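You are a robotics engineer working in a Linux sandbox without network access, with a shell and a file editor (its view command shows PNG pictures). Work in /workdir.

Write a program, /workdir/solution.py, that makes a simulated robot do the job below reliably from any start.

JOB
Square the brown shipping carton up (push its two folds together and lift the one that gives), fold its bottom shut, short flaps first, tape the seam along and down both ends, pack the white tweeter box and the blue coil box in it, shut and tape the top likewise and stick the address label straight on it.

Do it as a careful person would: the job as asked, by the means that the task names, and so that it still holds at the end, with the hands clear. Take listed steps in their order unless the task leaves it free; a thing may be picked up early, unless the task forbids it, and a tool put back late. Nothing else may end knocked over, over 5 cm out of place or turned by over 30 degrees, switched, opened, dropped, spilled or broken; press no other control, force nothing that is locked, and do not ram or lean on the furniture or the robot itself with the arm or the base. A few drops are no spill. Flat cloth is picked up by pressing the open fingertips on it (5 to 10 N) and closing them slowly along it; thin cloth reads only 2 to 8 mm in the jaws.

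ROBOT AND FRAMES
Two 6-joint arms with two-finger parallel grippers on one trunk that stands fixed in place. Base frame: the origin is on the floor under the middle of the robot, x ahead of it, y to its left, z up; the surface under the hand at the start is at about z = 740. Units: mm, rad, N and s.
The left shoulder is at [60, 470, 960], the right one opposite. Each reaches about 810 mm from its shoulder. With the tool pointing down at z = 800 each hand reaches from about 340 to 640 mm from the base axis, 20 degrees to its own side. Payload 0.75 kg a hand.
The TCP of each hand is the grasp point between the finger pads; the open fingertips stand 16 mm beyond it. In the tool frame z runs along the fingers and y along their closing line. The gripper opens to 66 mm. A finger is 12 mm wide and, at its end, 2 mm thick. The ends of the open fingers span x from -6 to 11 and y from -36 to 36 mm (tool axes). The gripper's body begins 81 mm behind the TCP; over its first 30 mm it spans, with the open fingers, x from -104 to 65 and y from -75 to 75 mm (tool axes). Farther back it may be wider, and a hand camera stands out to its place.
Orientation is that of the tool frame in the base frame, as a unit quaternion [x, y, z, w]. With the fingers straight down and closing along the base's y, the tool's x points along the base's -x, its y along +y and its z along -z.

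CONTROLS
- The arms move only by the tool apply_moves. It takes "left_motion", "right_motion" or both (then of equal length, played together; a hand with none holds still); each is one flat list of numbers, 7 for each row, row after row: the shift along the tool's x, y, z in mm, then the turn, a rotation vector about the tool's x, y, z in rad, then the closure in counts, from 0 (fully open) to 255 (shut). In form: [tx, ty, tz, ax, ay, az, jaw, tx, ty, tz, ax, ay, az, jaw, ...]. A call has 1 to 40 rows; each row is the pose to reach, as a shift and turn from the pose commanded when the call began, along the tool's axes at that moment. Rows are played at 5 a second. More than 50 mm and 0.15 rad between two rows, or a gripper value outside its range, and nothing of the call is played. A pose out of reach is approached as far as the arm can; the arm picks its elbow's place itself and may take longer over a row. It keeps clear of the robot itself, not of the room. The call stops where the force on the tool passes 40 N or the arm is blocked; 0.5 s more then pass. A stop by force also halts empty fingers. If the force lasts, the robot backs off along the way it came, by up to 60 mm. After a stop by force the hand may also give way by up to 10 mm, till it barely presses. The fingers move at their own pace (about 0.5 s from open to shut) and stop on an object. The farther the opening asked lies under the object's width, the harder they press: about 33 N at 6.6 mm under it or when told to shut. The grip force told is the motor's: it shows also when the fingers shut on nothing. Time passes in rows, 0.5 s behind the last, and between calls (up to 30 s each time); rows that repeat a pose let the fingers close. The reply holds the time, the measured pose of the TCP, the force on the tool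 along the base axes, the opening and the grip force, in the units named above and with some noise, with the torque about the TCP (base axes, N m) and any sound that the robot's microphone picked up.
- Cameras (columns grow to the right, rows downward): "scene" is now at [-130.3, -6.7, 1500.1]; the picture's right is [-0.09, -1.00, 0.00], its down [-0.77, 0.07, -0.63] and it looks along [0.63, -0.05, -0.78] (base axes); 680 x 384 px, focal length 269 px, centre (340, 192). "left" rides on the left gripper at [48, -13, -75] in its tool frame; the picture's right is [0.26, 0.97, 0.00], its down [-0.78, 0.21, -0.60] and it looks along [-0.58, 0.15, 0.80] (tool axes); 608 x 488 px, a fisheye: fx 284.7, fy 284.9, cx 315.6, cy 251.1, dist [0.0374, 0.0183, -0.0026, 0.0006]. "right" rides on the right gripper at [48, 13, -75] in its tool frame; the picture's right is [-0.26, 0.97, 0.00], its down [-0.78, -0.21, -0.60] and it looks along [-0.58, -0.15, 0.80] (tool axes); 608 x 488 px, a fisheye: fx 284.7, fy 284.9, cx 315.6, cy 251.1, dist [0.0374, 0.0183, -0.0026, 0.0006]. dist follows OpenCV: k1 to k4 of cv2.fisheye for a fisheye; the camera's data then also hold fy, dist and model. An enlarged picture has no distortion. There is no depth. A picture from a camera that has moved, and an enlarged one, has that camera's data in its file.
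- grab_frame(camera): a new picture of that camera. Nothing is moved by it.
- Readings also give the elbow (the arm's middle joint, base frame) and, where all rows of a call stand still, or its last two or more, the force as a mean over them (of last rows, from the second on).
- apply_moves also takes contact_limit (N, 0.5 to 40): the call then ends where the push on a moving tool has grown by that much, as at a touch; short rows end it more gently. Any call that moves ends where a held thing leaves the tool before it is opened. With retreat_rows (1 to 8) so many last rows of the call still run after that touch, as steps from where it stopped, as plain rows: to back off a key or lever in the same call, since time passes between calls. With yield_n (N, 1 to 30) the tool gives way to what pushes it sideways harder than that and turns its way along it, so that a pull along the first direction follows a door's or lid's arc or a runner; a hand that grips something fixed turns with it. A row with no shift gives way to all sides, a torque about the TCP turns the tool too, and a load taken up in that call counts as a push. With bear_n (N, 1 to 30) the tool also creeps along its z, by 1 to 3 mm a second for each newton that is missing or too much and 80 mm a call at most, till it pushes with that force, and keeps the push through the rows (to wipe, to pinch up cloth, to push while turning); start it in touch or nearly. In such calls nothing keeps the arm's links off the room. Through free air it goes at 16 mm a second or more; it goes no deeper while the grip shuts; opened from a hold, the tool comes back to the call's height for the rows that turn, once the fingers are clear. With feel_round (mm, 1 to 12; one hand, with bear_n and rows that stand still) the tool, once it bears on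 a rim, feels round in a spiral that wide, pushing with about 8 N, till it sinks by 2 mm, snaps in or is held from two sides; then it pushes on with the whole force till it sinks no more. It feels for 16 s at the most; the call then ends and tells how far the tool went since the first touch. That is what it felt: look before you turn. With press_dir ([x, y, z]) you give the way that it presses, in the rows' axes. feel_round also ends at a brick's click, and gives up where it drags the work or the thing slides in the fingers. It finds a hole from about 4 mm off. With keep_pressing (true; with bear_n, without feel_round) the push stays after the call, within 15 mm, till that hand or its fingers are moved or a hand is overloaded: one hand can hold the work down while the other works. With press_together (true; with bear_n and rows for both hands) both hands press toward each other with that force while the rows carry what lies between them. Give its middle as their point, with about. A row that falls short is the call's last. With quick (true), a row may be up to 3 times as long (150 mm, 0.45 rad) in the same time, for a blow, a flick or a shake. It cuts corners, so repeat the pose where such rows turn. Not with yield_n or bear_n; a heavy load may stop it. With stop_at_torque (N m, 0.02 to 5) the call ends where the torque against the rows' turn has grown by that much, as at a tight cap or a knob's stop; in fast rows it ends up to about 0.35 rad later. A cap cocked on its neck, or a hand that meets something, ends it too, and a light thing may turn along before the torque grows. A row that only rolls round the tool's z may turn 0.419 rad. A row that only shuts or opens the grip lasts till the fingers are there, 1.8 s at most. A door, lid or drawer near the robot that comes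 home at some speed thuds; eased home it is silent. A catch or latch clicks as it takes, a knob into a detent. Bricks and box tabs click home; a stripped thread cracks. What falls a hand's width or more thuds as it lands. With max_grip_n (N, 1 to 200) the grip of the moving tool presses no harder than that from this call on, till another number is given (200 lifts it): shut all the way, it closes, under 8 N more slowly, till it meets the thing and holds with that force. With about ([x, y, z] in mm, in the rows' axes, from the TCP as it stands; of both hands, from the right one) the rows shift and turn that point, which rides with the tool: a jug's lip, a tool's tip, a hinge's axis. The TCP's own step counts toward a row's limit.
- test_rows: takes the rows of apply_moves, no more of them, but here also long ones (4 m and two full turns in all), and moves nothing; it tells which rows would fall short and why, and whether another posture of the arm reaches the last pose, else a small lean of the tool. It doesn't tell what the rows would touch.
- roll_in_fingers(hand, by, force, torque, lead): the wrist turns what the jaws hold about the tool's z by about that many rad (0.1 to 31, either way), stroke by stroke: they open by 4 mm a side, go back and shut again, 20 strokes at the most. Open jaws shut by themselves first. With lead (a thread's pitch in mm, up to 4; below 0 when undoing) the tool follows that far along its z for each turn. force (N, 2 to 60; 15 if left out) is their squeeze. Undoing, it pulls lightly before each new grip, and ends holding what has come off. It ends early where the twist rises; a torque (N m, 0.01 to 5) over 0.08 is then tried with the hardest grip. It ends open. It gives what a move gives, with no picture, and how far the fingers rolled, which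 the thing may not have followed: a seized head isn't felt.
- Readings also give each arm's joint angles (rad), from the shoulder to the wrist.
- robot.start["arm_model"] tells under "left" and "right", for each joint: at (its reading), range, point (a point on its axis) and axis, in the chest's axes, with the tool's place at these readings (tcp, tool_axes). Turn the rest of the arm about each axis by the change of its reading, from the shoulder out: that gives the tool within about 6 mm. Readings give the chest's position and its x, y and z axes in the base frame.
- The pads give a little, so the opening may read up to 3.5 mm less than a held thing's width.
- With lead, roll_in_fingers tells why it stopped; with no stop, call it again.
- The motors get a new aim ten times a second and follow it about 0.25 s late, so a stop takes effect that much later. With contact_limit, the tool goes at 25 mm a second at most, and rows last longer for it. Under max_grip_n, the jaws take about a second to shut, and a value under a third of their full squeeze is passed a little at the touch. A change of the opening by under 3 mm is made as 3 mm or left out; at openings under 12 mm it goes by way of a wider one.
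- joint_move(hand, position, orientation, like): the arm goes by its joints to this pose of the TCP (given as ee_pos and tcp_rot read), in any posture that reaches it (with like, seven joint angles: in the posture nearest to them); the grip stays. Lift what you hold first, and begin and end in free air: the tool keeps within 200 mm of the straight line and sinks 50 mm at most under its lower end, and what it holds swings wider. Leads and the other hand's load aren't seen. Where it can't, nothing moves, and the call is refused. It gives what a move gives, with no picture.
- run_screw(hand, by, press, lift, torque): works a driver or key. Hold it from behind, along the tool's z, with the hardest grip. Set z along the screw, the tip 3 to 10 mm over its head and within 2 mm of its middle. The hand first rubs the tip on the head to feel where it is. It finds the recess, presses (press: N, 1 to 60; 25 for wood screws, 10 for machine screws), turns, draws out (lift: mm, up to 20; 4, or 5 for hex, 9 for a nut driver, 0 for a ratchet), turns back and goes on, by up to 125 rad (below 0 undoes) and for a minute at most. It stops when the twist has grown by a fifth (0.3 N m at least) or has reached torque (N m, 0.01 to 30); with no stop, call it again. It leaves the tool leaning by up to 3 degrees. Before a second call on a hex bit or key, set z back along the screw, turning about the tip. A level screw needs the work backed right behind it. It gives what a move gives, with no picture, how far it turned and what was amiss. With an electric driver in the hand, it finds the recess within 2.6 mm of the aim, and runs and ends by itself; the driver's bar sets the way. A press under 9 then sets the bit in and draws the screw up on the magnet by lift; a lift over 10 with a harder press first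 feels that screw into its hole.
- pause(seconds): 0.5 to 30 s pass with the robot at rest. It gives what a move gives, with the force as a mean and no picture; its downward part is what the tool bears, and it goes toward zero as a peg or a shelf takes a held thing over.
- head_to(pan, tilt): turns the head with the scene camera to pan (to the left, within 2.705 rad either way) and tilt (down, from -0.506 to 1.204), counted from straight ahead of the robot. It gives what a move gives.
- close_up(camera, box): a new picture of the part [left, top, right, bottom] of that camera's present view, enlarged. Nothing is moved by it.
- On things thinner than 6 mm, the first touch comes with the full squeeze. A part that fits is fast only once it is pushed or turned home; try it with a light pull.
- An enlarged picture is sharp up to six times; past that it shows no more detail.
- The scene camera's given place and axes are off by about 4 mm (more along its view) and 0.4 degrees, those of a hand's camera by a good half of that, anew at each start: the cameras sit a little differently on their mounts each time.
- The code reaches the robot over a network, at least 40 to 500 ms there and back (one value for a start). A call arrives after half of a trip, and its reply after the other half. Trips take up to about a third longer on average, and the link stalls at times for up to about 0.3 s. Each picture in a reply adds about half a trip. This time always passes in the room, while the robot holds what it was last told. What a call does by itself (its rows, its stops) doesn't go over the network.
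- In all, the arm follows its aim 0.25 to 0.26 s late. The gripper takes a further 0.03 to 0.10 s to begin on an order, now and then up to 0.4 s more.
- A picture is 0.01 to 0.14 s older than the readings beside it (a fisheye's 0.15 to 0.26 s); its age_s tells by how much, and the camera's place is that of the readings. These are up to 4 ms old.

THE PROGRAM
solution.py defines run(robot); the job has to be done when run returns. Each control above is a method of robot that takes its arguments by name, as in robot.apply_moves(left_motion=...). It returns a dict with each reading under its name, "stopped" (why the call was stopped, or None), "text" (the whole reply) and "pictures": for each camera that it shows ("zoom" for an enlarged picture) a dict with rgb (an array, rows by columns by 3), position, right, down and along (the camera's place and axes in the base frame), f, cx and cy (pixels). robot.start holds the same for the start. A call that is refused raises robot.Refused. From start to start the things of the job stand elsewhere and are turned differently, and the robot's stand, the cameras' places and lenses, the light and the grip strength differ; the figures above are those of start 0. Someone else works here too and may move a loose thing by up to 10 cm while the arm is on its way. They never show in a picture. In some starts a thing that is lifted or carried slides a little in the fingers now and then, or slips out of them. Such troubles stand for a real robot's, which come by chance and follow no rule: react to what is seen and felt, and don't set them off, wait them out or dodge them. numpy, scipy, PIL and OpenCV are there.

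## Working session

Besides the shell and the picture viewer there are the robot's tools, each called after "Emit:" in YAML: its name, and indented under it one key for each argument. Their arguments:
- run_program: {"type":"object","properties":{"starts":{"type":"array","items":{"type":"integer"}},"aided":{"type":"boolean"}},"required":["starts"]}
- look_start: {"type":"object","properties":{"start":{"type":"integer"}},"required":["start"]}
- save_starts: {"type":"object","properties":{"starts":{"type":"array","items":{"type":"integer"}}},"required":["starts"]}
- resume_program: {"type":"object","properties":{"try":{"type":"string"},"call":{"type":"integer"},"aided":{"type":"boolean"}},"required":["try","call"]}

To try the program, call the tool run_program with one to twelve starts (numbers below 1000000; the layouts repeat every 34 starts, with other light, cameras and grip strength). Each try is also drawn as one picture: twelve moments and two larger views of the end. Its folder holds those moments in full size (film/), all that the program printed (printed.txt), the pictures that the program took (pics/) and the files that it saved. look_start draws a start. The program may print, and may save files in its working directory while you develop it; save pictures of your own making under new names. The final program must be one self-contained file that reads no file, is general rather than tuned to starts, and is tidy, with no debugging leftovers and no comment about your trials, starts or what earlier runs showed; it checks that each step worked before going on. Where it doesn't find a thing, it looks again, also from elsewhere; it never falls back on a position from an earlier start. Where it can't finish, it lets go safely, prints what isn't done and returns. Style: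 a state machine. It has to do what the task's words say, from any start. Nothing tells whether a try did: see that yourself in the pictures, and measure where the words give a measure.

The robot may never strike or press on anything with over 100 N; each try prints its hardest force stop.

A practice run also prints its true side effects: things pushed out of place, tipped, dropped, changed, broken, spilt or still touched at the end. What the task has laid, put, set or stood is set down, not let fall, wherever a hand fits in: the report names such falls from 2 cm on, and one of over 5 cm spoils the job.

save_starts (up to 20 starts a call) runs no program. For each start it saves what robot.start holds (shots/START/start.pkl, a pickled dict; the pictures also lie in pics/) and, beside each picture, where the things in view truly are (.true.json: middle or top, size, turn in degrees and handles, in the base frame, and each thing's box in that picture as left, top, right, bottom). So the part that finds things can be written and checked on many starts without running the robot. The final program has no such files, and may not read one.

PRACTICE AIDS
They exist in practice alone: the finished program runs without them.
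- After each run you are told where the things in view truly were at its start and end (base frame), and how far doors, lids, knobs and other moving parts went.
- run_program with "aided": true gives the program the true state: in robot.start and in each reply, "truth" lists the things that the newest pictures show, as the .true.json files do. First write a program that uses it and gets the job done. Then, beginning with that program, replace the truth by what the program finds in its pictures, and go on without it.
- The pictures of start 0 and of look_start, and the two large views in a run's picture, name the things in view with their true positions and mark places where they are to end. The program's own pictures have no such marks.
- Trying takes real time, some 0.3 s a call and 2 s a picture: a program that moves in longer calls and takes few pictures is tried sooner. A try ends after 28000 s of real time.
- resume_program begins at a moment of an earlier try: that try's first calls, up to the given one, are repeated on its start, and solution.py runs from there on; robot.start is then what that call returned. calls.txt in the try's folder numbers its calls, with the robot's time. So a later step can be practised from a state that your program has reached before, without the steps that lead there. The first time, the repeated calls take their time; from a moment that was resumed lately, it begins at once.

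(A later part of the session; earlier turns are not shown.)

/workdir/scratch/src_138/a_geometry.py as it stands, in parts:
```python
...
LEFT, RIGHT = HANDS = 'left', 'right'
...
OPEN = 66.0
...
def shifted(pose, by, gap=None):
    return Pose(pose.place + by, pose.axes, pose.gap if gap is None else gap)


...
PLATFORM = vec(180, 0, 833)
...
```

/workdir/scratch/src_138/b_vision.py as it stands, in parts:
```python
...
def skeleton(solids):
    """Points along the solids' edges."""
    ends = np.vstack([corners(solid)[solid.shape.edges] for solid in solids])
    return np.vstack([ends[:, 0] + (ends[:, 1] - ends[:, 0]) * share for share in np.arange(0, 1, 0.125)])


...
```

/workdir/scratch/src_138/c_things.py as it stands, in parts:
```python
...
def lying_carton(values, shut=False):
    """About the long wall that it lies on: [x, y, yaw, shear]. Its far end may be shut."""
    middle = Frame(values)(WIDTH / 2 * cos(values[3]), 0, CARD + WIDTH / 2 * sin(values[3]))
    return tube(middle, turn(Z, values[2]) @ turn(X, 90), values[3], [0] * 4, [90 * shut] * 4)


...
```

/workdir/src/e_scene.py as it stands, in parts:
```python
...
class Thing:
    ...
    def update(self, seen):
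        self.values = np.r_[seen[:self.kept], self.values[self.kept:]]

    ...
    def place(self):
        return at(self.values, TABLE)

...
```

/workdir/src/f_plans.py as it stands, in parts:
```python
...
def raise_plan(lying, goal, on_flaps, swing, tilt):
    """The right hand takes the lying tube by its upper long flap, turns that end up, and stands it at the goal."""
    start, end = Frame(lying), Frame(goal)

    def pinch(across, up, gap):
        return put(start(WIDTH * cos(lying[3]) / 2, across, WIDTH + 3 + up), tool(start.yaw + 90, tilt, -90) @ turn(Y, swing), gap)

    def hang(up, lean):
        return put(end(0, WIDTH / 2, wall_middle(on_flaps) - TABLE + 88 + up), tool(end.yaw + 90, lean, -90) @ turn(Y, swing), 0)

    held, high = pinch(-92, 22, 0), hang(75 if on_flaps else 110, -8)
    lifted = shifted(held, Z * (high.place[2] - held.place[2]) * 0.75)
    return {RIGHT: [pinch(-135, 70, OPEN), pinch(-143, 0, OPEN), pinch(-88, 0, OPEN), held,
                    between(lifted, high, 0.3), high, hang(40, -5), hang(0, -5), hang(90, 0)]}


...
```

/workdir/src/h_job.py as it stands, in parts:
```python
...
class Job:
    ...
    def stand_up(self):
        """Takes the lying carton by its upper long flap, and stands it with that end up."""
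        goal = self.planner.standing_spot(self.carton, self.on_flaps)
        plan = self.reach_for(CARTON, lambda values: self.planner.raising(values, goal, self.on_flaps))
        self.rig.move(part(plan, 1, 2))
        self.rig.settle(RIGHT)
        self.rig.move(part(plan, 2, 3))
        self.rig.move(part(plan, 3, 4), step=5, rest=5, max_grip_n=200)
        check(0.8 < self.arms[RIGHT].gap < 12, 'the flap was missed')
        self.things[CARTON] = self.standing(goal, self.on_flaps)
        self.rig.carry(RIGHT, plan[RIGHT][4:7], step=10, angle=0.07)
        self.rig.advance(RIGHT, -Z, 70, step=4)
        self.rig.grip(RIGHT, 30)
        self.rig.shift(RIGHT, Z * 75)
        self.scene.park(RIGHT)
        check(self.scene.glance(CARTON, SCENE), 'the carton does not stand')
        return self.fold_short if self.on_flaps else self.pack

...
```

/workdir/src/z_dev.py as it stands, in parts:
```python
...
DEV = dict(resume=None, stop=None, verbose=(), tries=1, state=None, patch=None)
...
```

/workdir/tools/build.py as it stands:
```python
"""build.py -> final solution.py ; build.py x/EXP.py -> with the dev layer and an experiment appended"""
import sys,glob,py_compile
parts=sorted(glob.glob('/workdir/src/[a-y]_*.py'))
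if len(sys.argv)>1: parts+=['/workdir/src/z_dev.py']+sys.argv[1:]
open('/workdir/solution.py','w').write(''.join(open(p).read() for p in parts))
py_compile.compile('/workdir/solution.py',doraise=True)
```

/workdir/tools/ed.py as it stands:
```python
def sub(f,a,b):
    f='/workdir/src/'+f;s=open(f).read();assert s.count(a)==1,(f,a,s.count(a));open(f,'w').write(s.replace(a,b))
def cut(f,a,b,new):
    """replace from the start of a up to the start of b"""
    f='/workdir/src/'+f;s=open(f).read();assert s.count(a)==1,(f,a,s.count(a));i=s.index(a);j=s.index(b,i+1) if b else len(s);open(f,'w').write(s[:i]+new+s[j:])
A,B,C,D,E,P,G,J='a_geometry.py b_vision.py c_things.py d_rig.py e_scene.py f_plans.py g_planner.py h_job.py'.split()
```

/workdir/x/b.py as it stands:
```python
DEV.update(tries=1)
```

View /workdir/scratch/m.png

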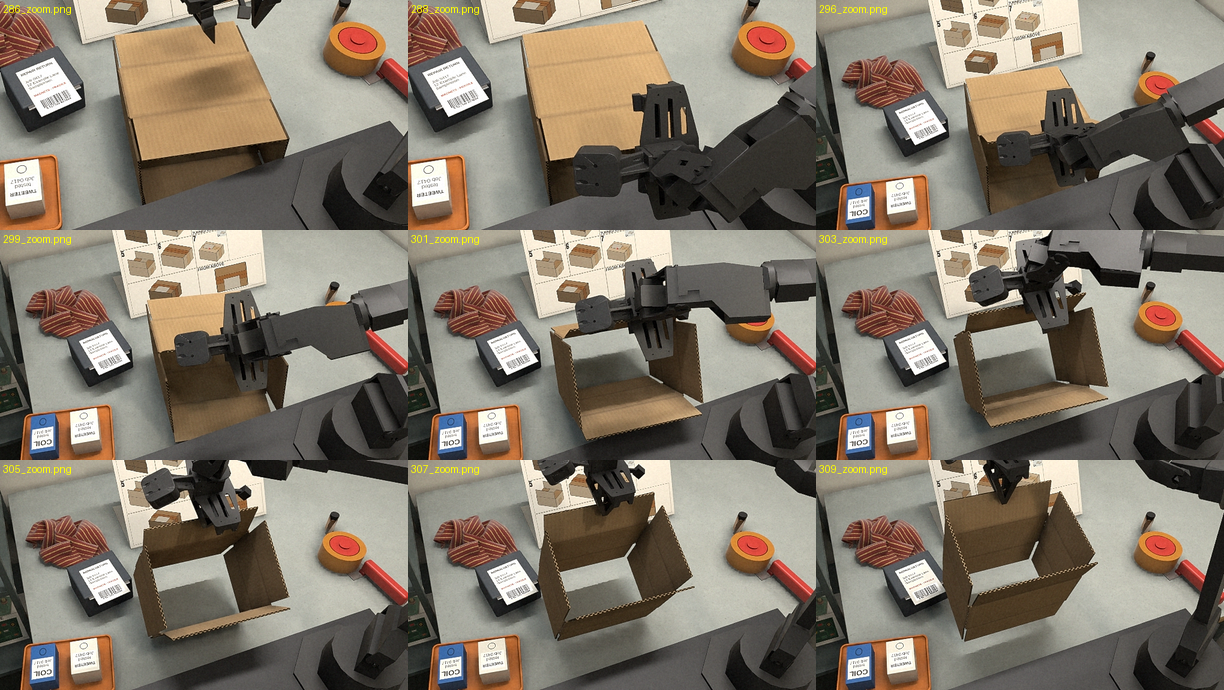

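```bash
cd /workdir/tools; python3 - <<'E'
from ed import *
sub(P,"""    lifted = shifted(held, Z * (high.place[2] - held.place[2]) * 0.75)
    return {RIGHT: [pinch(-135, 70, OPEN), pinch(-143, 0, OPEN), pinch(-88, 0, OPEN), held,
""","""    clear = shifted(held, X * max(PLATFORM[0] + 20 - skeleton(lying_carton(lying))[:, 0].min(), 0))    # of the robot's platform
    lifted = shifted(clear, Z * (high.place[2] - held.place[2]) * 0.75)
    return {RIGHT: [pinch(-135, 70, OPEN), pinch(-143, 0, OPEN), pinch(-88, 0, OPEN), held, clear,
""")
sub(J,"plan[RIGHT][4:7], step=10, angle=0.07","plan[RIGHT][4:8], step=10, angle=0.07")
E
cd ..; grep -n "def skeleton" -A8 src/*.py; grep -n "def steps" -A4 src/*.py; cat > x/a.py <<'E'
DEV.update(resume='139_start208/m245', tries=4)
E
python3 tools/build.py x/a.py
```

```text
src/b_vision.py:123:def skeleton(solids):
src/b_vision.py-124-    """Points along the solids' edges."""
src/b_vision.py-125-    ends = np.vstack([corners(solid)[solid.shape.edges] for solid in solids])
src/b_vision.py-126-    return np.vstack([ends[:, 0] + (ends[:, 1] - ends[:, 0]) * share for share in np.arange(0, 1, 0.125)])
src/b_vision.py-127-
src/b_vision.py-128-
src/b_vision.py-129-def carried(solids, owners, points):
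src/b_vision.py-130-    """Points given in their owners' axes, in the base frame."""
src/b_vision.py-131-    places, axes = np.array([s.place for s in solids]), np.array([s.axes for s in solids])
src/a_geometry.py:134:def steps(a, b, length, angle):
src/a_geometry.py-135-    """How many steps of at most this length and angle (rad) lead from pose a to pose b."""
src/a_geometry.py-136-    return int(np.ceil(max(norm(b.place - a.place) / length, norm(rotvec(a.axes.T @ b.axes)) / angle, 1e-6)))
src/a_geometry.py-137-
src/a_geometry.py-138-
```

Emit:
resume_program:
  try: "139_start208"
  call: 245
  aided: true

```text
start 208: the program ran to its end; ended at 2702 s after 1072 calls; force stops 2, the hardest at 40 N; side effects: none; picture: runs/141_start208/film.png
truly, at the start (base frame, mm): brown shipping carton middle [342.0, -371.0, 742.0], turned -65.0 degrees; white tweeter box middle [304.0, -81.0, 769.0], turned 77.0 degrees; brown shipping carton inside top [301.0, -390.0, 818.0], turned -65.0 degrees; blue coil box middle [322.0, 7.0, 765.0], turned 81.0 degrees; address label middle [461.0, -99.0, 815.0], turned -80.0 degrees; orange parts tray middle [313.0, -37.0, 746.0], turned 79.0 degrees; label feeder middle [487.0, -94.0, 777.0], turned -80.0 degrees; brown shipping carton left wall middle [327.0, -340.0, 748.0], turned to 2.0 degrees (shut 90.0, open 0.0); brown shipping carton left bottom flap middle [250.0, -376.0, 748.0], turned to 0.0 degrees (shut 90.0, open 0.0); brown shipping carton front bottom flap middle [261.0, -409.0, 742.0], turned to 0.0 degrees (shut 90.0, open 0.0); brown shipping carton back wall middle [405.0, -507.0, 751.0], turned to 178.0 degrees (shut 90.0, open 0.0); brown shipping carton back bottom flap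 middle [325.0, -545.0, 751.0], turned to 0.0 degrees (shut 90.0, open 0.0); brown shipping carton left top flap middle [403.0, -304.0, 748.0], turned to 0.0 degrees (shut 90.0, open 0.0); brown shipping carton front top flap middle [422.0, -334.0, 742.0], turned to 0.0 degrees (shut 90.0, open 0.0); brown shipping carton back top flap middle [486.0, -469.0, 751.0], turned to 0.0 degrees (shut 90.0, open 0.0); red tape gun middle [345.0, -723.0, 769.0], turned 5.0 degrees
truly, at the end (base frame, mm): brown shipping carton middle [386.0, -235.0, 792.0], turned -65.0 degrees; address label middle [283.0, -245.0, 845.0], turned -153.0 degrees; red tape gun middle [343.0, -724.0, 769.0], turned 4.0 degrees; orange parts tray middle [317.0, -33.0, 746.0], turned 79.0 degrees
truly, parts that move: brown shipping carton left wall turns from 90 (shut) to 0 (open) degrees: 2 at the start, 2 to 94.5 on the way, 88.9 at the end; brown shipping carton left bottom flap turns from 90 (shut) to 0 (open) degrees: 0 at the start, 0 to 154 on the way, 89.7 at the end; brown shipping carton front bottom flap turns from 90 (shut) to 0 (open) degrees: 0 at the start, -1.4 to 90.3 on the way, 90 at the end; brown shipping carton back wall turns from 90 (shut) to 0 (open) degrees: 178 at the start, 85.5 to 178 on the way, 91.1 at the end; brown shipping carton back bottom flap turns from 90 (shut) to 0 (open) degrees: 0 at the start, -31 to 90.3 on the way, 90 at the end; brown shipping carton left top flap turns from 90 (shut) to 0 (open) degrees: 0 at the start, -1 to 157.4 on the way, 89.9 at the end; brown shipping carton front top flap turns from 90 (shut) to 0 (open) degrees: 0 at the start, -1.6 to 90.3 on the way, 90 at the end; brown shipping carton back top flap turns from 90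 (shut) to 0 (open) degrees: 0 at the start, -33.8 to 90.3 on the way, 90.2 at the end
stand_up 245 | fold_short 270 | fold_long 308 | hold_flaps 329 | take_gun 381 | tape 394 | check_tape 419 | hold_flaps 422 | take_gun 541 | tape 553 | check_tape 579 | lay_over 582 | stand_up2 608 | pack2 636 | pack2 656 | fold_short2 673 | fold_long2 728 | hold_flaps2 749 | take_gun2 798 | tape2 811 | check_tape2 836 | hold_flaps2 839 | hold_flaps: stopped in row 18 (left hand): the force on the tool passed its limit at 40 N (the readings are from after the stop); the commanded pose is now the measured one
hold_flaps2 969 | take_gun2 1161 | tape2 1173 | check_tape2 1198 | take_label2 1201 | lay_label2 1242 | press_label2 1268 | tidy_up2 1301 | The job is done.
calls 1317
```

```bash
cd /workdir; awk '/STATE hold_flaps2 839/,/STATE take_gun2 1161/' runs/141_start208/log.txt | grep -E "see|!|STATE" | grep -v "^  see.* tray" | awk '{print}' | cut -c1-60 | awk 'NR%1==0' | head -70; grep -n -B8 -A4 "  ! " runs/141_start208/log.txt | cut -c1-170
```

```text
STATE hold_flaps2 839 t=0
  see 841 carton 315,-207,-266,90,90,92,90,90 0.94/85 bb=90 
  see 843 carton 315,-207,-266,90,90,92,90,90 0.93/86 bb=90 
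  see 849 carton 315,-207,-266,90,90,90,90,90 0.89/276 bb=90
  see 864 carton 335,-217,-246,90,90,85,90,90 0.94/135 bb=90
  see 865 carton 335,-217,-246,90,90,85,90,90 0.92/135 bb=90
  see 870 carton 336,-217,-246,90,90,88,88,90 0.90/311 bb=90
  see 885 carton 358,-246,-246,90,90,86,89,90 0.93/137 bb=90
  see 886 carton 358,-246,-246,90,90,90,88,90 0.91/139 bb=90
  see 891 carton 358,-246,-246,90,90,89,89,90 0.92/316 bb=90
  see 904 carton 333,-217,-236,90,90,91,85,90 0.98/133 bb=90
  see 905 carton 333,-218,-236,90,90,91,89,90 0.91/132 bb=90
  see 910 carton 334,-218,-236,90,90,88,90,90 0.92/264 bb=90
  see 924 carton 332,-247,-236,90,90,86,91,90 0.94/133 bb=90
  see 925 carton 331,-247,-236,90,90,91,90,90 0.94/136 bb=90
  see 930 carton 332,-247,-236,90,90,88,92,90 0.93/259 bb=90
  see 943 carton 328,-248,-207,90,90,89,88,90 0.81/43 bb=90 
  see 944 carton 328,-248,-208,90,90,90,83,90 0.85/44 bb=90 
  see 949 carton 330,-249,-207,89,90,88,93,90 0.95/210 bb=90
  ! 963 stopped in row 18 (left hand): the force on the tool
STATE hold_flaps2 969 t=2027
  see 971 carton 358,-277,-172,90,90,89,88,90 0.84/145 bb=90
  see 973 carton 358,-277,-172,90,90,89,88,90 0.84/143  C 37
  see 981 carton 358,-277,-171,90,90,89,91,90 0.91/236 bb=90
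  see 996 carton 353,-288,-158,90,90,90,90,90 0.94/148 bb=90
  see 997 carton 353,-288,-158,90,90,90,90,90 0.97/154 bb=90
  see 1002 carton 353,-288,-158,90,90,91,89,90 0.94/259 bb=9
  see 1016 carton 336,-263,-157,90,90,90,87,90 0.95/142 bb=9
  see 1017 carton 336,-263,-157,90,90,90,91,90 0.96/145 bb=9
  see 1022 carton 337,-263,-157,90,90,91,91,90 0.95/228 bb=9
  see 1037 carton 351,-287,-154,90,90,90,91,90 0.98/154 bb=9
  see 1038 carton 351,-287,-154,90,90,90,90,90 0.97/153 bb=9
  see 1043 carton 351,-287,-154,90,90,91,89,90 0.95/245 bb=9
  see 1059 carton 336,-262,-153,90,90,90,90,90 0.97/144 bb=9
  see 1060 carton 336,-262,-153,90,90,90,90,90 0.98/146 bb=9
  see 1065 carton 335,-262,-153,90,90,91,90,90 0.96/212 bb=9
  see 1079 carton 333,-249,-146,90,90,90,91,90 0.95/99 bb=90
  see 1080 carton 333,-249,-146,90,90,90,91,90 0.96/103 bb=9
  see 1085 carton 333,-249,-146,90,90,90,88,90 0.96/187 bb=9
  see 1101 carton 328,-249,-115,90,90,90,91,90 1.00/60 bb=90
  see 1102 carton 328,-249,-115,90,90,90,90,90 1.00/60 bb=90
  ! 1103 stopped in row 5 (left hand): the force on the tool
  see 1110 carton 329,-250,-116,90,91,93,97,90 0.93/273 bb=9
  see 1125 carton 322,-261,-88,90,90,90,89,90 0.97/117 bb=90
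  see 1126 carton 322,-262,-88,90,90,90,90,90 0.93/106 bb=90
  see 1131 carton 322,-261,-88,90,90,92,94,90 0.92/331 bb=90
  see 1146 carton 313,-208,-85,90,90,90,88,90 0.94/110 bb=90
  see 1149 carton 313,-208,-84,90,90,90,90,90 0.94/99 bb=90 
  see 1152 carton 314,-206,-84,90,90,91,93,90 0.93/139 bb=90
STATE take_gun2 1161 t=2359
28-  see 294 carton 314,-214,-91,1,1,-1,-11,87 0.93/143 bb=-10 bw=93 lw=87 rw=87 C 241,-210,866 y-91 t90 I 318,-212,911
29-  see 295 carton 314,-215,-91,1,1,-1,-11,87 0.94/144 bb=-10 bw=93 lw=87 rw=87 C 241,-210,866 y-91 t90 I 318,-212,911
30-  m 296 l 335,-53,1014 lag -1,-0,-1 g66 F11,-19,3
31-  m 298 r 329,-383,1031 lag 1,-0,4 g66 F3,-1,-6
32-  see 301 carton 312,-214,-91,1,1,-1,-13,87 0.94/303 bb=-10 bw=93 lw=87 rw=87 C 241,-210,866 y-91 t90 I 318,-212,911
33-  m 302 l 334,-60,953 lag 0,1,2 g66 F3,-3,7 r 326,-373,964 lag -0,-0,1 g66 F1,-1,7
34-  m 303 l 333,-61,950 lag -1,0,-1 g66 F-10,17,-2
35-  m 304 l 333,-123,871 lag 1,-3,8 g66 F12,-24,-2 r 327,-308,876 lag -0,6,2 g66 F0,4,9
36:  ! 305 stopped in row 5 (right hand): the held thing left the tool; the commanded pose is now the measured one
37-  m 305 l 334,-114,866 lag 0,0,0 g31 F-7,14,-0 r 328,-314,875 lag 0,0,0 g30 F-2,-0,-0
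38:  ! 306 stopped in row 4 (right hand): the held thing left the tool; the commanded pose is now the measured one
39-  m 306 l 335,-110,866 lag 0,0,0 g29 F-5,7,1 r 330,-316,878 lag 0,0,0 g19 F-3,0,0
40-  m 307 l 332,-121,855 lag -1,-2,-10 g66 F-10,19,4 r 331,-313,877 lag 4,1,-1 g66 F-10,-5,-1
41-  m 308 l 331,-125,989 lag -2,-3,-16 g66 F2,-2,-8 r 328,-307,1016 lag 1,5,-1 g66 F2,1,-10
42-STATE fold_long 308 t=668
--
316-  m 715 l 316,-44,944 lag -2,-1,-1 g66 F8,-18,-2
317-  m 716 r 346,-373,954 lag 1,-0,0 g66 F4,-0,-5
318-  see 719 carton 314,-207,-85,-1,-2,-2,-15,90 0.89/220 bb=90 bt=-12 bw=91 fb=90 lb=90 lw=89 rb=90 rw=89 C 244,-217,792 y94 t90 I 321,-211,748
319-  m 720 l 317,-52,883 lag -2,-1,2 g66 F1,-3,6 r 343,-364,891 lag -1,-0,1 g66 F1,-1,8
320-  m 721 l 317,-53,881 lag -1,-2,0 g66 F1,-4,6
321-  m 722 l 317,-49,878 lag -2,2,-3 g66 F-3,6,2
322-  m 723 l 317,-50,878 lag -2,1,-3 g66 F-6,11,2
323-  m 724 l 324,-115,802 lag 1,-5,10 g66 F9,-20,-0 r 341,-302,805 lag 2,3,4 g66 F4,4,10
324:  ! 725 stopped in row 4 (left hand): the held thing left the tool; the commanded pose is now the measured one
325-  m 725 l 325,-107,800 lag 0,0,0 g28 F-6,14,-1 r 338,-307,802 lag 0,0,0 g29 F0,-1,-1
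326:  ! 726 stopped in row 3 (right hand): the held thing left the tool; the commanded pose is now the measured one
327-  m 726 l 327,-103,799 lag 0,0,0 g22 F-6,15,0 r 337,-311,801 lag 0,0,0 g21 F-1,1,0
328-  m 727 l 322,-110,785 lag -2,-1,-10 g66 F-8,20,5 r 338,-307,803 lag -1,-1,-1 g66 F-3,-1,-8
329-  m 728 l 321,-111,918 lag -3,0,-17 g66 F0,1,-8 r 338,-305,943 lag -1,-2,-1 g66 F1,1,-10
330-STATE fold_long2 728 t=1528
--
468-  m 946 r 279,-337,935 lag -1,1,-0 g0 F12,1,-1
469-  see 949 carton 330,-249,-207,89,90,88,93,90 0.95/210 bb=90 bt=90 bw=91 fb=90 ft=90 lb=90 lt=90 lw=89 rb=90 rt=90 rw=89 C 301,-319,793 y153 t90
470-  m 950 l 369,-167,823 lag -3,0,-2 g0 F-11,18,8 r 289,-331,828 lag 2,1,3 g0 F3,-1,6
471-  m 951 l 372,-169,826 lag -0,-1,1 g0 F-4,8,5 r 286,-330,825 lag -2,1,-0 g0 F-1,-1,6
472-  m 952 l 371,-169,826 lag -2,-1,1 g0 F-8,10,5 r 286,-331,824 lag -1,0,-1 g0 F-4,0,4
473-  m 953 l 370,-167,823 lag -2,0,-2 g0 F-9,12,4 r 286,-332,824 lag -1,-0,-1 g0 F5,2,-10
474-  m 954 l 366,-178,825 lag 0,2,-0 g0 F-10,15,5
475-  adv 962 24.0 r 296,-314,825 lag -2,-4,0 F-13,-9,8 l 373,-175,823 lag 6,4,-1 F-6,16,5
476:  ! 963 stopped in row 18 (left hand): the force on the tool passed its limit at 40 N (the readings are from after the
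477-  m 963 l 342,-200,815 lag 0,0,0 g0 F11,-23,-2 r 368,-357,825 lag 0,0,0 g0 F9,-1,-0
478-  m 964 l 347,-195,811 lag 5,4,-4 g11 F-8,22,1 r 369,-363,824 lag 1,-6,-1 g11 F8,-8,-6
479-  m 965 l 333,-174,854 lag -1,-1,-11 g12 F13,-28,-4 r 378,-375,878 lag -2,1,0 g12 F-1,1,-10
480-  m 966 l 244,229,1020 lag 4,-1,-4 g12 F8,-11,1
--
556-  m 1088 l 281,-172,823 lag -0,0,-2 g0 F3,-8,-8
557-  m 1089 l 282,-173,825 lag 1,-0,0 g0 F3,-6,-8
558-  m 1090 l 287,-185,825 lag -2,-0,-0 g0 F-11,31,2
559-  adv 1098 24.0 r 377,-315,824 lag 6,-9,-1 F21,-7,1 l 287,-185,823 lag -2,-0,-2 F-8,19,3
560-  m 1099 l 250,-210,826 lag 1,-0,1 g0 F7,-37,-6 r 412,-286,824 lag 0,-1,-1 g0 F-18,-4,3
561-  m 1100 l 242,-207,936 lag 0,-0,1 g0 F-1,4,-9 r 419,-289,933 lag -0,1,-2 g0 F-1,0,-9
562-  see 1101 carton 328,-249,-115,90,90,90,91,90 1.00/60 bb=90 bt=90 bw=91 fb=90 ft=90 lb=90 lt=90 lw=89 rb=90 rt=90 rw=89 C 403,-284,793 y-116 t90
563-  see 1102 carton 328,-249,-115,90,90,90,90,90 1.00/60 bb=90 bt=90 bw=91 fb=90 ft=90 lb=90 lt=90 lw=89 rb=90 rt=90 rw=89 C 403,-284,793 y-116 t90
564:  ! 1103 stopped in row 5 (left hand): the force on the tool passed its limit at 40 N (the readings are from after the 
565-  m 1103 l 250,-203,933 lag 0,0,0 g0 F1,-5,2
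566-  m 1104 l 385,-127,918 lag -1,-2,-17 g0 F13,-21,-2
567-  m 1106 l 387,-125,936 lag 0,-0,1 g0 F-15,24,-4
568-  m 1107 r 272,-374,937 lag 2,-1,2 g0 F13,-2,-1
```

```bash
cd /workdir; grep -n "def carry_plan" -A22 src/f_plans.py; python3 tools/mont.py scratch/m.png 2 0.9 runs/141_start208/film/0[7-9]*.png runs/141_start208/film/11*.png
```

```text
112:def carry_plan(start, goal, up, lean, swing, roll):
113-    """Both hands' shut tips squeeze the standing carton and slide it from start to goal. The tools lean off their
114-    walls, and swing by so much at most toward an easy azimuth."""
115-    side = 90 * round((-72 - (start[2] + goal[2]) / 2) / 90)
116-    stations = [(start, 195, 24), (start, up, 14)]
117-    stations += [(start + (goal - start) * gone, up, 0) for gone in np.linspace(0, 1, 7)]
118-    stations += [(goal, up, 16), (goal, 195, 24)]
119-    plan = {LEFT: [], RIGHT: []}
120-    for values, height, gap in stations:
121-        for hand, inward, easy in ((LEFT, values[2] + side, -75), (RIGHT, values[2] + side + 180, 120)):
122-            point = at(values, TABLE + height) - heading(inward) * ((WIDTH if side % 180 else LENGTH) / 2 + CARD + gap)
123-            swung = np.clip(wrap(easy - inward), -swing, swing)
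124-            axes = flush(inward + swung, np.degrees(np.arcsin(sin(lean) / cos(swung))), heading(inward))
125-            plan[hand].append(put(point, axes @ turn(Z, roll), 0))
126-    return plan
127-
128-
129-def tip_plan(carton, lying, lean, first, roll):
130-    """Both hands squeeze the short walls near the robot, and lay the carton over on its far wall. The tools turn
131-    along about its length, from the angle `first`. Its foot is brought back in the air, as it would jam on the table."""
132-    start, end = Frame(carton), Frame(lying)
133-    top = wall_middle(True) - TABLE
134-
```

View /workdir/scratch/m.png

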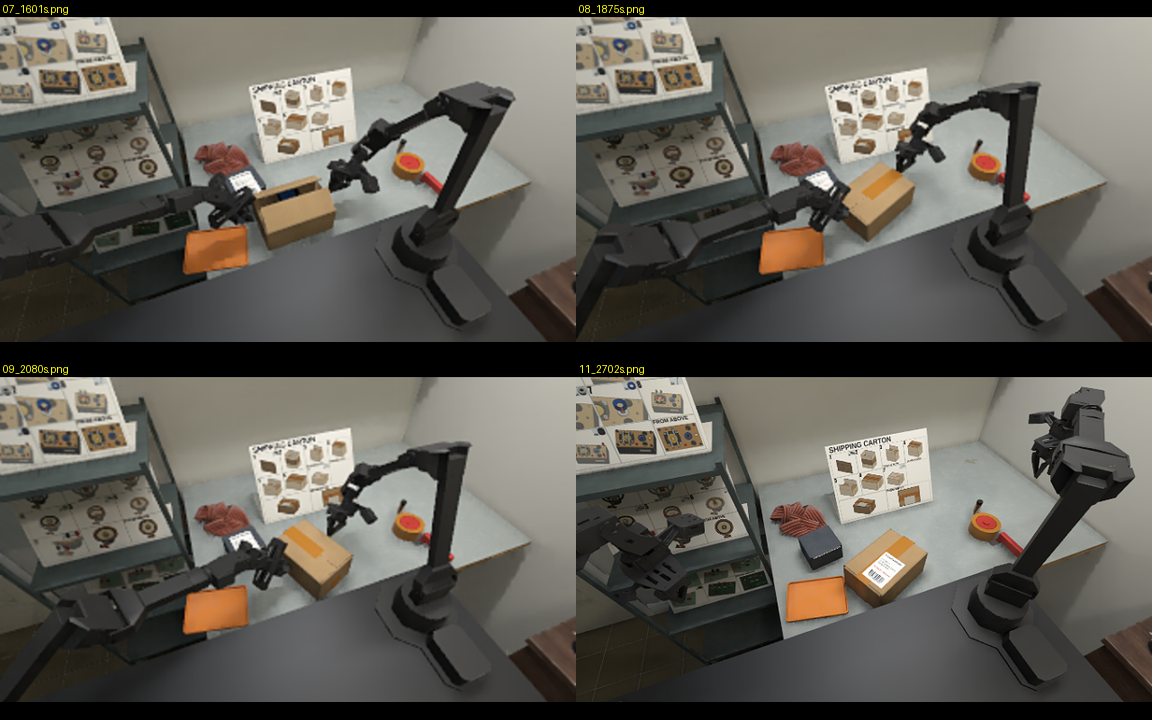

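```bash
cd /workdir; for d in runs/1[1-4]*; do [ -f $d/printed.txt ] && tr '|' '\n' < $d/printed.txt | grep -E "^ ?[a-z_]+: " | sed -E 's/^ //; s/row [0-9]+/row N/; s/\(the readings.*//; s/; the commanded.*//' | cut -c1-110 | sort -u | sed "s|$| @$(basename $d)|"; done | awk -F' @' '{c[$1]++; r[$1]=r[$1]" "$2} END{for(k in c) {n=split(r[k],a," "); s=""; for(i=(n>4?n-3:1);i<=n;i++) s=s" "a[i]; print c[k], k, "::", s}}' | sed 's/_start/_/g' | sort -rn | head -60; ls -d runs/1[1-4]* | wc -l
```

```text
9 make_room: the left hand has lost what it held ::  131_231 131_232 131_242 135_257
6 tape: the right hand has lost what it held ::  123_119 126_133 127_173 138_270
6 take_gun: the right hand has lost what it held ::  129_216 135_222 138_268 139_270
6 find_carton: the carton cannot be found ::  123_107 126_155 135_208 139_208
5 fold_short: the tray's rim was missed ::  131_229 135_222 135_229 136_229
4 check_tape: the seam is not taped ::  123_117 131_222 131_229 138_277
3 stand_up: the carton does not stand ::  135_208 139_208 140_208
3 raise_fold: the carton has not risen ::  112_64 119_73 123_107
3 push_open: the fold does not give ::  123_107 127_107 138_277
3 pack: the white is out of reach ::  119_79 129_215 139_283
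3 overbend: the carton is not square ::  125_107 126_133 126_155
2 shove_gun: stopped in row N (right hand): the force on the tool passed its limit at 40 N  ::  126_133 128_165
2 raise_fold: stopped in row N (right hand): the force on the tool passed its limit at 40 N  ::  112_43 119_73
2 push_open: the folds were missed ::  112_40 129_212
2 pack: the tray's rim was missed ::  119_86 129_214
2 make_room: the feeder does not move ::  131_208 131_242
2 left_grasp_force: 0.1 ::  110_23 110_26
2 lay_over: the carton does not lie on its side ::  112_57 114_57
2 lay_out: the fingertips do not meet the carton ::  135_242 139_284
2 hold_flaps: stopped in row N (left hand): the force on the tool passed its limit at 40 N  ::  139_276 141_208
2 fold_short: stopped in row N (left hand): the force on the tool passed its limit at 40 N  ::  119_81 126_108
2 find_gun: the tape gun cannot be found ::  127_165 127_166
2 fetch_gun: there is no room to take the tape gun ::  111_32 112_37
1 topple_gun: the tape gun is out of reach ::  110_30
1 topple_gun: the tape gun does not stay in its place ::  110_29
1 topple_gun: the tape gun cannot be found ::  110_30
1 tidy_up: the fingertips do not find the table ::  119_86
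1 tape: the right hand cannot follow its path ::  133_222
1 tape: stopped in row N (right hand): the held thing left the tool ::  127_165
1 tape: right hand out of reach, approached as far as the arm can: row N (row 23: joint 5 at its end (1 is at th ::  127_166
1 take_label: the label feeder does not stay in its place ::  139_276
1 take_label: stopped in row N (left hand): the force on the tool passed its limit at 40 N  ::  119_79
1 take_fold: the carton is out of reach ::  126_155
1 survey: the carton cannot be found ::  127_162
1 shove_gun: stopped in row N (right hand): the force on the tool passed its limit at 56 N  ::  128_165
1 shove_gun: stopped in row N (right hand): the force on the tool passed its limit at 53 N  ::  128_165
1 right_tcp_rot: [-0.017, 0.985, 0.001, 0.172] ::  110_26
1 right_tcp_rot: [-0.017, 0.984, 0.0, 0.176] ::  110_26
1 right_tcp_rot: [-0.011, 0.983, -0.009, 0.185] ::  110_23
1 right_tcp_rot: [-0.01, 0.983, -0.008, 0.183] ::  110_23
1 right_moment: [0.02, -0.24, 0.06] ::  110_23
1 right_moment: [-0.03, -0.33, 0.02] ::  110_26
1 right_grasp_force: 0.1 ::  110_23
1 right_grasp_force: 0.0 ::  110_26
1 right_ft_force: [0.6, -0.2, 3.1] ::  110_26
1 right_ft_force: [-14.3, 3.6, -3.3] ::  110_26
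1 right_ft_force: [-14.1, 2.9, -2.2] ::  110_23
1 right_ft_force: [-11.4, 4.1, -1.6] ::  110_23
1 right_finger_gap: 66.1 ::  110_26
1 right_finger_gap: 65.8 ::  110_23
1 right_elbow: [329.9, -539.9, 1086.0] ::  110_23
1 right_elbow: [327.2, -545.1, 1087.9] ::  110_26
1 right_ee_pos: [674.8, -613.3, 1004.2] ::  110_23
1 right_ee_pos: [674.4, -613.3, 1001.6] ::  110_23
1 right_ee_pos: [667.9, -621.2, 1002.8] ::  110_26
1 right_ee_pos: [666.9, -620.8, 1000.1] ::  110_26
1 pack: the white does not stay in its place ::  139_283
1 pack: the right hand is held up on its way ::  138_270
1 pack: stopped in row N (left hand): the force on the tool passed its limit at 43 N  ::  129_220
1 pack: stopped in row N (left hand): the force on the tool passed its limit at 40 N  ::  129_220
145
```

```bash
cd /workdir; cat tools/mockall.sh; python3 tools/build.py x/b.py; timeout 560 tools/mockall.sh 0 3 8 11 17 20 23 25 27 30 32 33 2>&1 | cut -c1-150 | tail -30
```

```text
#!/bin/bash
# mockall.sh START... : only the failures
cd /workdir; for i in ${@:-$(seq 0 33)}; do echo $i; done | xargs -P 2 -I{} sh -c 'python3 tools/mock.py {} 2>&1 | tail -4 | tr "\n" " " | sed "s/.*| \([^|]*| [^|]*\)$/\1/; s/Not done.*mock/mock/" | cut -c1-200; echo' | grep . | sed 's/.*job is done.*mock \([0-9]*\) calls \([0-9]*\).*/ok\1(\2)/' | tr '\n' ' ' | sed 's/ \([a-z_2]* [0-9]* |\)/\n\1/g'; echo
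ok3(379) ok0(368) ok8(354) ok17(364) ok11(373) ok20(371) ok23(356) ok27(368) ok25(369) ok32(360) ok30(346) ok33(355) 
```

```bash
cd /workdir; python3 tools/build.py x/full.py; cat x/full.py
```

```text
DEV.update(tries=9)
```

Emit:
run_program:
  starts: [283,288,289,290,291,292,293,294,295,296,297,298]
  aided: true

```text
start 283: the program ran to its end; ended at 2041 s after 883 calls; force stops 0; side effects: none; picture: runs/142_start283/film.png
truly, at the start (base frame, mm): white tweeter box middle [424.0, -78.0, 769.0], turned -170.0 degrees; brown shipping carton inside top [382.0, -333.0, 818.0], turned -98.0 degrees; blue coil box middle [336.0, -97.0, 765.0], turned -166.0 degrees; address label middle [556.0, -23.0, 815.0], turned -85.0 degrees; orange parts tray middle [380.0, -88.0, 746.0], turned -168.0 degrees; brown shipping carton back bottom flap middle [317.0, -475.0, 751.0], turned to 0.0 degrees (shut 90.0, open 0.0); brown shipping carton back wall middle [405.0, -487.0, 751.0], turned to 178.0 degrees (shut 90.0, open 0.0); brown shipping carton left bottom flap middle [346.0, -292.0, 748.0], turned to 0.0 degrees (shut 90.0, open 0.0); brown shipping carton back top flap middle [494.0, -499.0, 751.0], turned to 0.0 degrees (shut 90.0, open 0.0); brown shipping carton front bottom flap middle [338.0, -327.0, 742.0], turned to 0.0 degrees (shut 90.0, open 0.0); label feeder middle [582.0, -21.0, 777.0], turned -85.0 degrees; brown shipping carton left wall middle [431.0, -304.0, 748.0], turned to 2.0 degrees (shut 90.0, open 0.0); brown shipping carton front top flap middle [514.0, -351.0, 742.0], turned to 0.0 degrees (shut 90.0, open 0.0); brown shipping carton left top flap middle [515.0, -315.0, 748.0], turned to 0.0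 degrees (shut 90.0, open 0.0); red tape gun middle [535.0, -711.0, 769.0], turned 22.0 degrees
truly, at the end (base frame, mm): brown shipping carton middle [393.0, -270.0, 792.0], turned -78.0 degrees; address label middle [294.0, -288.0, 845.0], turned -168.0 degrees; lid middle [-80.0, -780.0, 973.0], turned 90.0 degrees; red tape gun middle [533.0, -713.0, 769.0], turned 22.0 degrees; spray can middle [-80.0, -780.0, 889.0], turned 90.0 degrees; brown shipping carton right wall middle [340.0, -395.0, 792.0], turned to 90.0 degrees (shut 90.0, open 0.0); brown shipping carton right top flap middle [332.0, -357.0, 839.0], turned to 90.0 degrees (shut 90.0, open 0.0)
truly, parts that move: brown shipping carton back bottom flap turns from 90 (shut) to 0 (open) degrees: 0 at the start, -29.6 to 90.4 on the way, 90 at the end; brown shipping carton back wall turns from 90 (shut) to 0 (open) degrees: 178 at the start, 45 to 178 on the way, 90 at the end; brown shipping carton left bottom flap turns from 90 (shut) to 0 (open) degrees: 0 at the start, 0 to 155.4 on the way, 89.7 at the end; brown shipping carton back top flap turns from 90 (shut) to 0 (open) degrees: 0 at the start, -29.1 to 90.3 on the way, 90.3 at the end; brown shipping carton front bottom flap turns from 90 (shut) to 0 (open) degrees: 0 at the start, 0 to 90.3 on the way, 90 at the end; brown shipping carton left wall turns from 90 (shut) to 0 (open) degrees: 2 at the start, 2 to 135 on the way, 90 at the end; brown shipping carton front top flap turns from 90 (shut) to 0 (open) degrees: 0 at the start, -1.7 to 90.4 on the way, 90.1 at the end; brown shipping carton left top flap turns from 90 (shut) to 0 (open) degrees: 0 at the start, 0 to 157.8 on the way, 90 at the end
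survey 0 | make_room 61 | lay_out 85 | push_open 100 | raise_fold 136 | overbend 138 | stand_up 159 | fold_short 183 | fold_long 199 | hold_flaps 219 | take_gun 243 | tape 256 | check_tape 281 | hold_flaps 284 | take_gun 363 | tape 373 | check_tape 398 | lay_over 401 | stand_up2 425 | pack2 454 | pack2 500 | fold_short2 518 | fold_long2 555 | hold_flaps2 577 | take_gun2 601 | tape2 614 | check_tape2 639 | hold_flaps2 642 | take_gun2 725 | tape2 738 | check_tape2 763 | take_label2 766 | lay_label2 806 | press_label2 834 | tidy_up2 864 | The job is done.
calls 883

start 288: the program ran to its end; ended at 2124 s after 876 calls; force stops 0; side effects: none; picture: runs/142_start288/film.png
truly, at the start (base frame, mm): brown shipping carton middle [443.0, -237.0, 742.0], turned -79.0 degrees; white tweeter box middle [322.0, 79.0, 769.0], turned -77.0 degrees; brown shipping carton inside top [399.0, -245.0, 818.0], turned -79.0 degrees; blue coil box middle [346.0, -8.0, 765.0], turned -73.0 degrees; address label middle [494.0, 19.0, 815.0], turned -110.0 degrees; orange parts tray middle [334.0, 35.0, 746.0], turned -75.0 degrees; label feeder middle [518.0, 10.0, 777.0], turned -110.0 degrees; brown shipping carton back wall middle [471.0, -384.0, 751.0], turned to 178.0 degrees (shut 90.0, open 0.0); brown shipping carton back bottom flap middle [384.0, -401.0, 751.0], turned to 0.0 degrees (shut 90.0, open 0.0); brown shipping carton front bottom flap middle [355.0, -253.0, 742.0], turned to 0.0 degrees (shut 90.0, open 0.0); brown shipping carton left wall middle [436.0, -202.0, 748.0], turned to 2.0 degrees (shut 90.0, open 0.0); brown shipping carton left bottom flap middle [353.0, -218.0, 748.0], turned to 0.0 degrees (shut 90.0, open 0.0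); brown shipping carton back top flap middle [558.0, -367.0, 751.0], turned to 0.0 degrees (shut 90.0, open 0.0); brown shipping carton front top flap middle [530.0, -220.0, 742.0], turned to 0.0 degrees (shut 90.0, open 0.0); brown shipping carton left top flap middle [519.0, -186.0, 748.0], turned to 0.0 degrees (shut 90.0, open 0.0); carton leaflet middle [770.0, -311.0, 873.0], turned -80.0 degrees
truly, at the end (base frame, mm): brown shipping carton middle [431.0, -191.0, 792.0], turned -92.0 degrees; address label middle [327.0, -187.0, 845.0], turned 177.0 degrees; red tape gun middle [444.0, -656.0, 769.0], turned -14.0 degrees; orange parts tray middle [340.0, 38.0, 746.0], turned -75.0 degrees; brown shipping carton left wall middle [359.0, -76.0, 792.0], turned to 90.4 degrees (shut 90.0, open 0.0); brown shipping carton left top flap middle [357.0, -114.0, 839.0], turned to 90.0 degrees (shut 90.0, open 0.0); lid middle [-130.0, -730.0, 973.0], turned 90.0 degrees; label feeder middle [518.0, 10.0, 777.0], turned -110.0 degrees
truly, parts that move: brown shipping carton back wall turns from 90 (shut) to 0 (open) degrees: 178 at the start, 45 to 178 on the way, 89.6 at the end; brown shipping carton back bottom flap turns from 90 (shut) to 0 (open) degrees: 0 at the start, -30.6 to 90.3 on the way, 90 at the end; brown shipping carton front bottom flap turns from 90 (shut) to 0 (open) degrees: 0 at the start, 0 to 90.4 on the way, 90 at the end; brown shipping carton left wall turns from 90 (shut) to 0 (open) degrees: 2 at the start, 2 to 135 on the way, 90.4 at the end; brown shipping carton left bottom flap turns from 90 (shut) to 0 (open) degrees: 0 at the start, 0 to 158 on the way, 89.7 at the end; brown shipping carton back top flap turns from 90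 (shut) to 0 (open) degrees: 0 at the start, -31.6 to 90.4 on the way, 90.3 at the end; brown shipping carton front top flap turns from 90 (shut) to 0 (open) degrees: 0 at the start, -0.6 to 90.4 on the way, 90 at the end; brown shipping carton left top flap turns from 90 (shut) to 0 (open) degrees: 0 at the start, 0 to 158.2 on the way, 90 at the end
survey 0 | make_room 61 | lay_out 84 | push_open 111 | raise_fold 146 | overbend 148 | stand_up 170 | fold_short 199 | fold_long 213 | hold_flaps 231 | take_gun 255 | tape 268 | check_tape 293 | hold_flaps 296 | take_gun 381 | tape 394 | check_tape 419 | lay_over 422 | stand_up2 447 | pack2 476 | pack2 513 | fold_short2 529 | fold_long2 588 | hold_flaps2 607 | take_gun2 630 | tape2 643 | check_tape2 668 | hold_flaps2 671 | take_gun2 753 | tape2 766 | check_tape2 791 | take_label2 794 | lay_label2 809 | press_label2 831 | tidy_up2 860 | The job is done.
calls 876

start 289: the program ran to its end; ended at 1864 s after 865 calls; force stops 0; side effects: none; picture: runs/142_start289/film.png
truly, at the start (base frame, mm): white tweeter box middle [341.0, 16.0, 769.0], turned -100.0 degrees; brown shipping carton inside top [394.0, -286.0, 818.0], turned -84.0 degrees; blue coil box middle [329.0, -73.0, 765.0], turned -96.0 degrees; address label middle [499.0, 25.0, 815.0], turned -90.0 degrees; orange parts tray middle [335.0, -29.0, 746.0], turned -98.0 degrees; brown shipping carton left bottom flap middle [350.0, -256.0, 748.0], turned to 0.0 degrees (shut 90.0, open 0.0); brown shipping carton front bottom flap middle [350.0, -291.0, 742.0], turned to 0.0 degrees (shut 90.0, open 0.0); brown shipping carton left wall middle [435.0, -247.0, 748.0], turned to 2.0 degrees (shut 90.0, open 0.0); brown shipping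 carton back bottom flap middle [366.0, -440.0, 751.0], turned to 0.0 degrees (shut 90.0, open 0.0); label feeder middle [525.0, 25.0, 777.0], turned -90.0 degrees; brown shipping carton back wall middle [455.0, -430.0, 751.0], turned to 178.0 degrees (shut 90.0, open 0.0); brown shipping carton left top flap middle [519.0, -237.0, 748.0], turned to 0.0 degrees (shut 90.0, open 0.0); brown shipping carton front top flap middle [527.0, -272.0, 742.0], turned to 0.0 degrees (shut 90.0, open 0.0); brown shipping carton back top flap middle [543.0, -421.0, 751.0], turned to 0.0 degrees (shut 90.0, open 0.0); red tape gun middle [430.0, -655.0, 769.0], turned 5.0 degrees
truly, at the end (base frame, mm): brown shipping carton middle [425.0, -253.0, 792.0], turned -99.0 degrees; address label middle [323.0, -237.0, 845.0], turned 171.0 degrees; red tape gun middle [427.0, -655.0, 769.0], turned 5.0 degrees; orange parts tray middle [335.0, -27.0, 746.0], turned -99.0 degrees; label feeder middle [525.0, 25.0, 777.0], turned -90.0 degrees; lid middle [-130.0, -730.0, 973.0], turned 90.0 degrees
truly, parts that move: brown shipping carton left bottom flap turns from 90 (shut) to 0 (open) degrees: 0 at the start, 0 to 159.9 on the way, 89.7 at the end; brown shipping carton front bottom flap turns from 90 (shut) to 0 (open) degrees: 0 at the start, 0 to 90.5 on the way, 90 at the end; brown shipping carton left wall turns from 90 (shut) to 0 (open) degrees: 2 at the start, 2 to 135 on the way, 90.1 at the end; brown shipping carton back bottom flap turns from 90 (shut) to 0 (open) degrees: 0 at the start, -31.4 to 90.4 on the way, 90 at the end; brown shipping carton back wall turns from 90 (shut) to 0 (open) degrees: 178 at the start, 45 to 178 on the way, 89.9 at the end; brown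 shipping carton left top flap turns from 90 (shut) to 0 (open) degrees: 0 at the start, -1.1 to 157.2 on the way, 90 at the end; brown shipping carton front top flap turns from 90 (shut) to 0 (open) degrees: 0 at the start, -1.3 to 90.4 on the way, 90.1 at the end; brown shipping carton back top flap turns from 90 (shut) to 0 (open) degrees: 0 at the start, -31.1 to 90.3 on the way, 90.3 at the end
survey 0 | make_room 61 | lay_out 85 | push_open 101 | raise_fold 138 | overbend 140 | stand_up 163 | fold_short 190 | fold_long 206 | hold_flaps 224 | take_gun 247 | tape 260 | check_tape 285 | hold_flaps 288 | take_gun 368 | tape 381 | check_tape 406 | lay_over 409 | stand_up2 435 | pack2 462 | pack2 500 | fold_short2 518 | fold_long2 574 | hold_flaps2 594 | take_gun2 616 | tape2 629 | check_tape2 654 | hold_flaps2 657 | take_gun2 740 | tape2 753 | check_tape2 778 | take_label2 781 | lay_label2 795 | press_label2 819 | tidy_up2 851 | The job is done.
calls 865

start 290: the program ran to its end; ended at 3347 s after 1298 calls; force stops 0; side effects: none; picture: runs/142_start290/film.png
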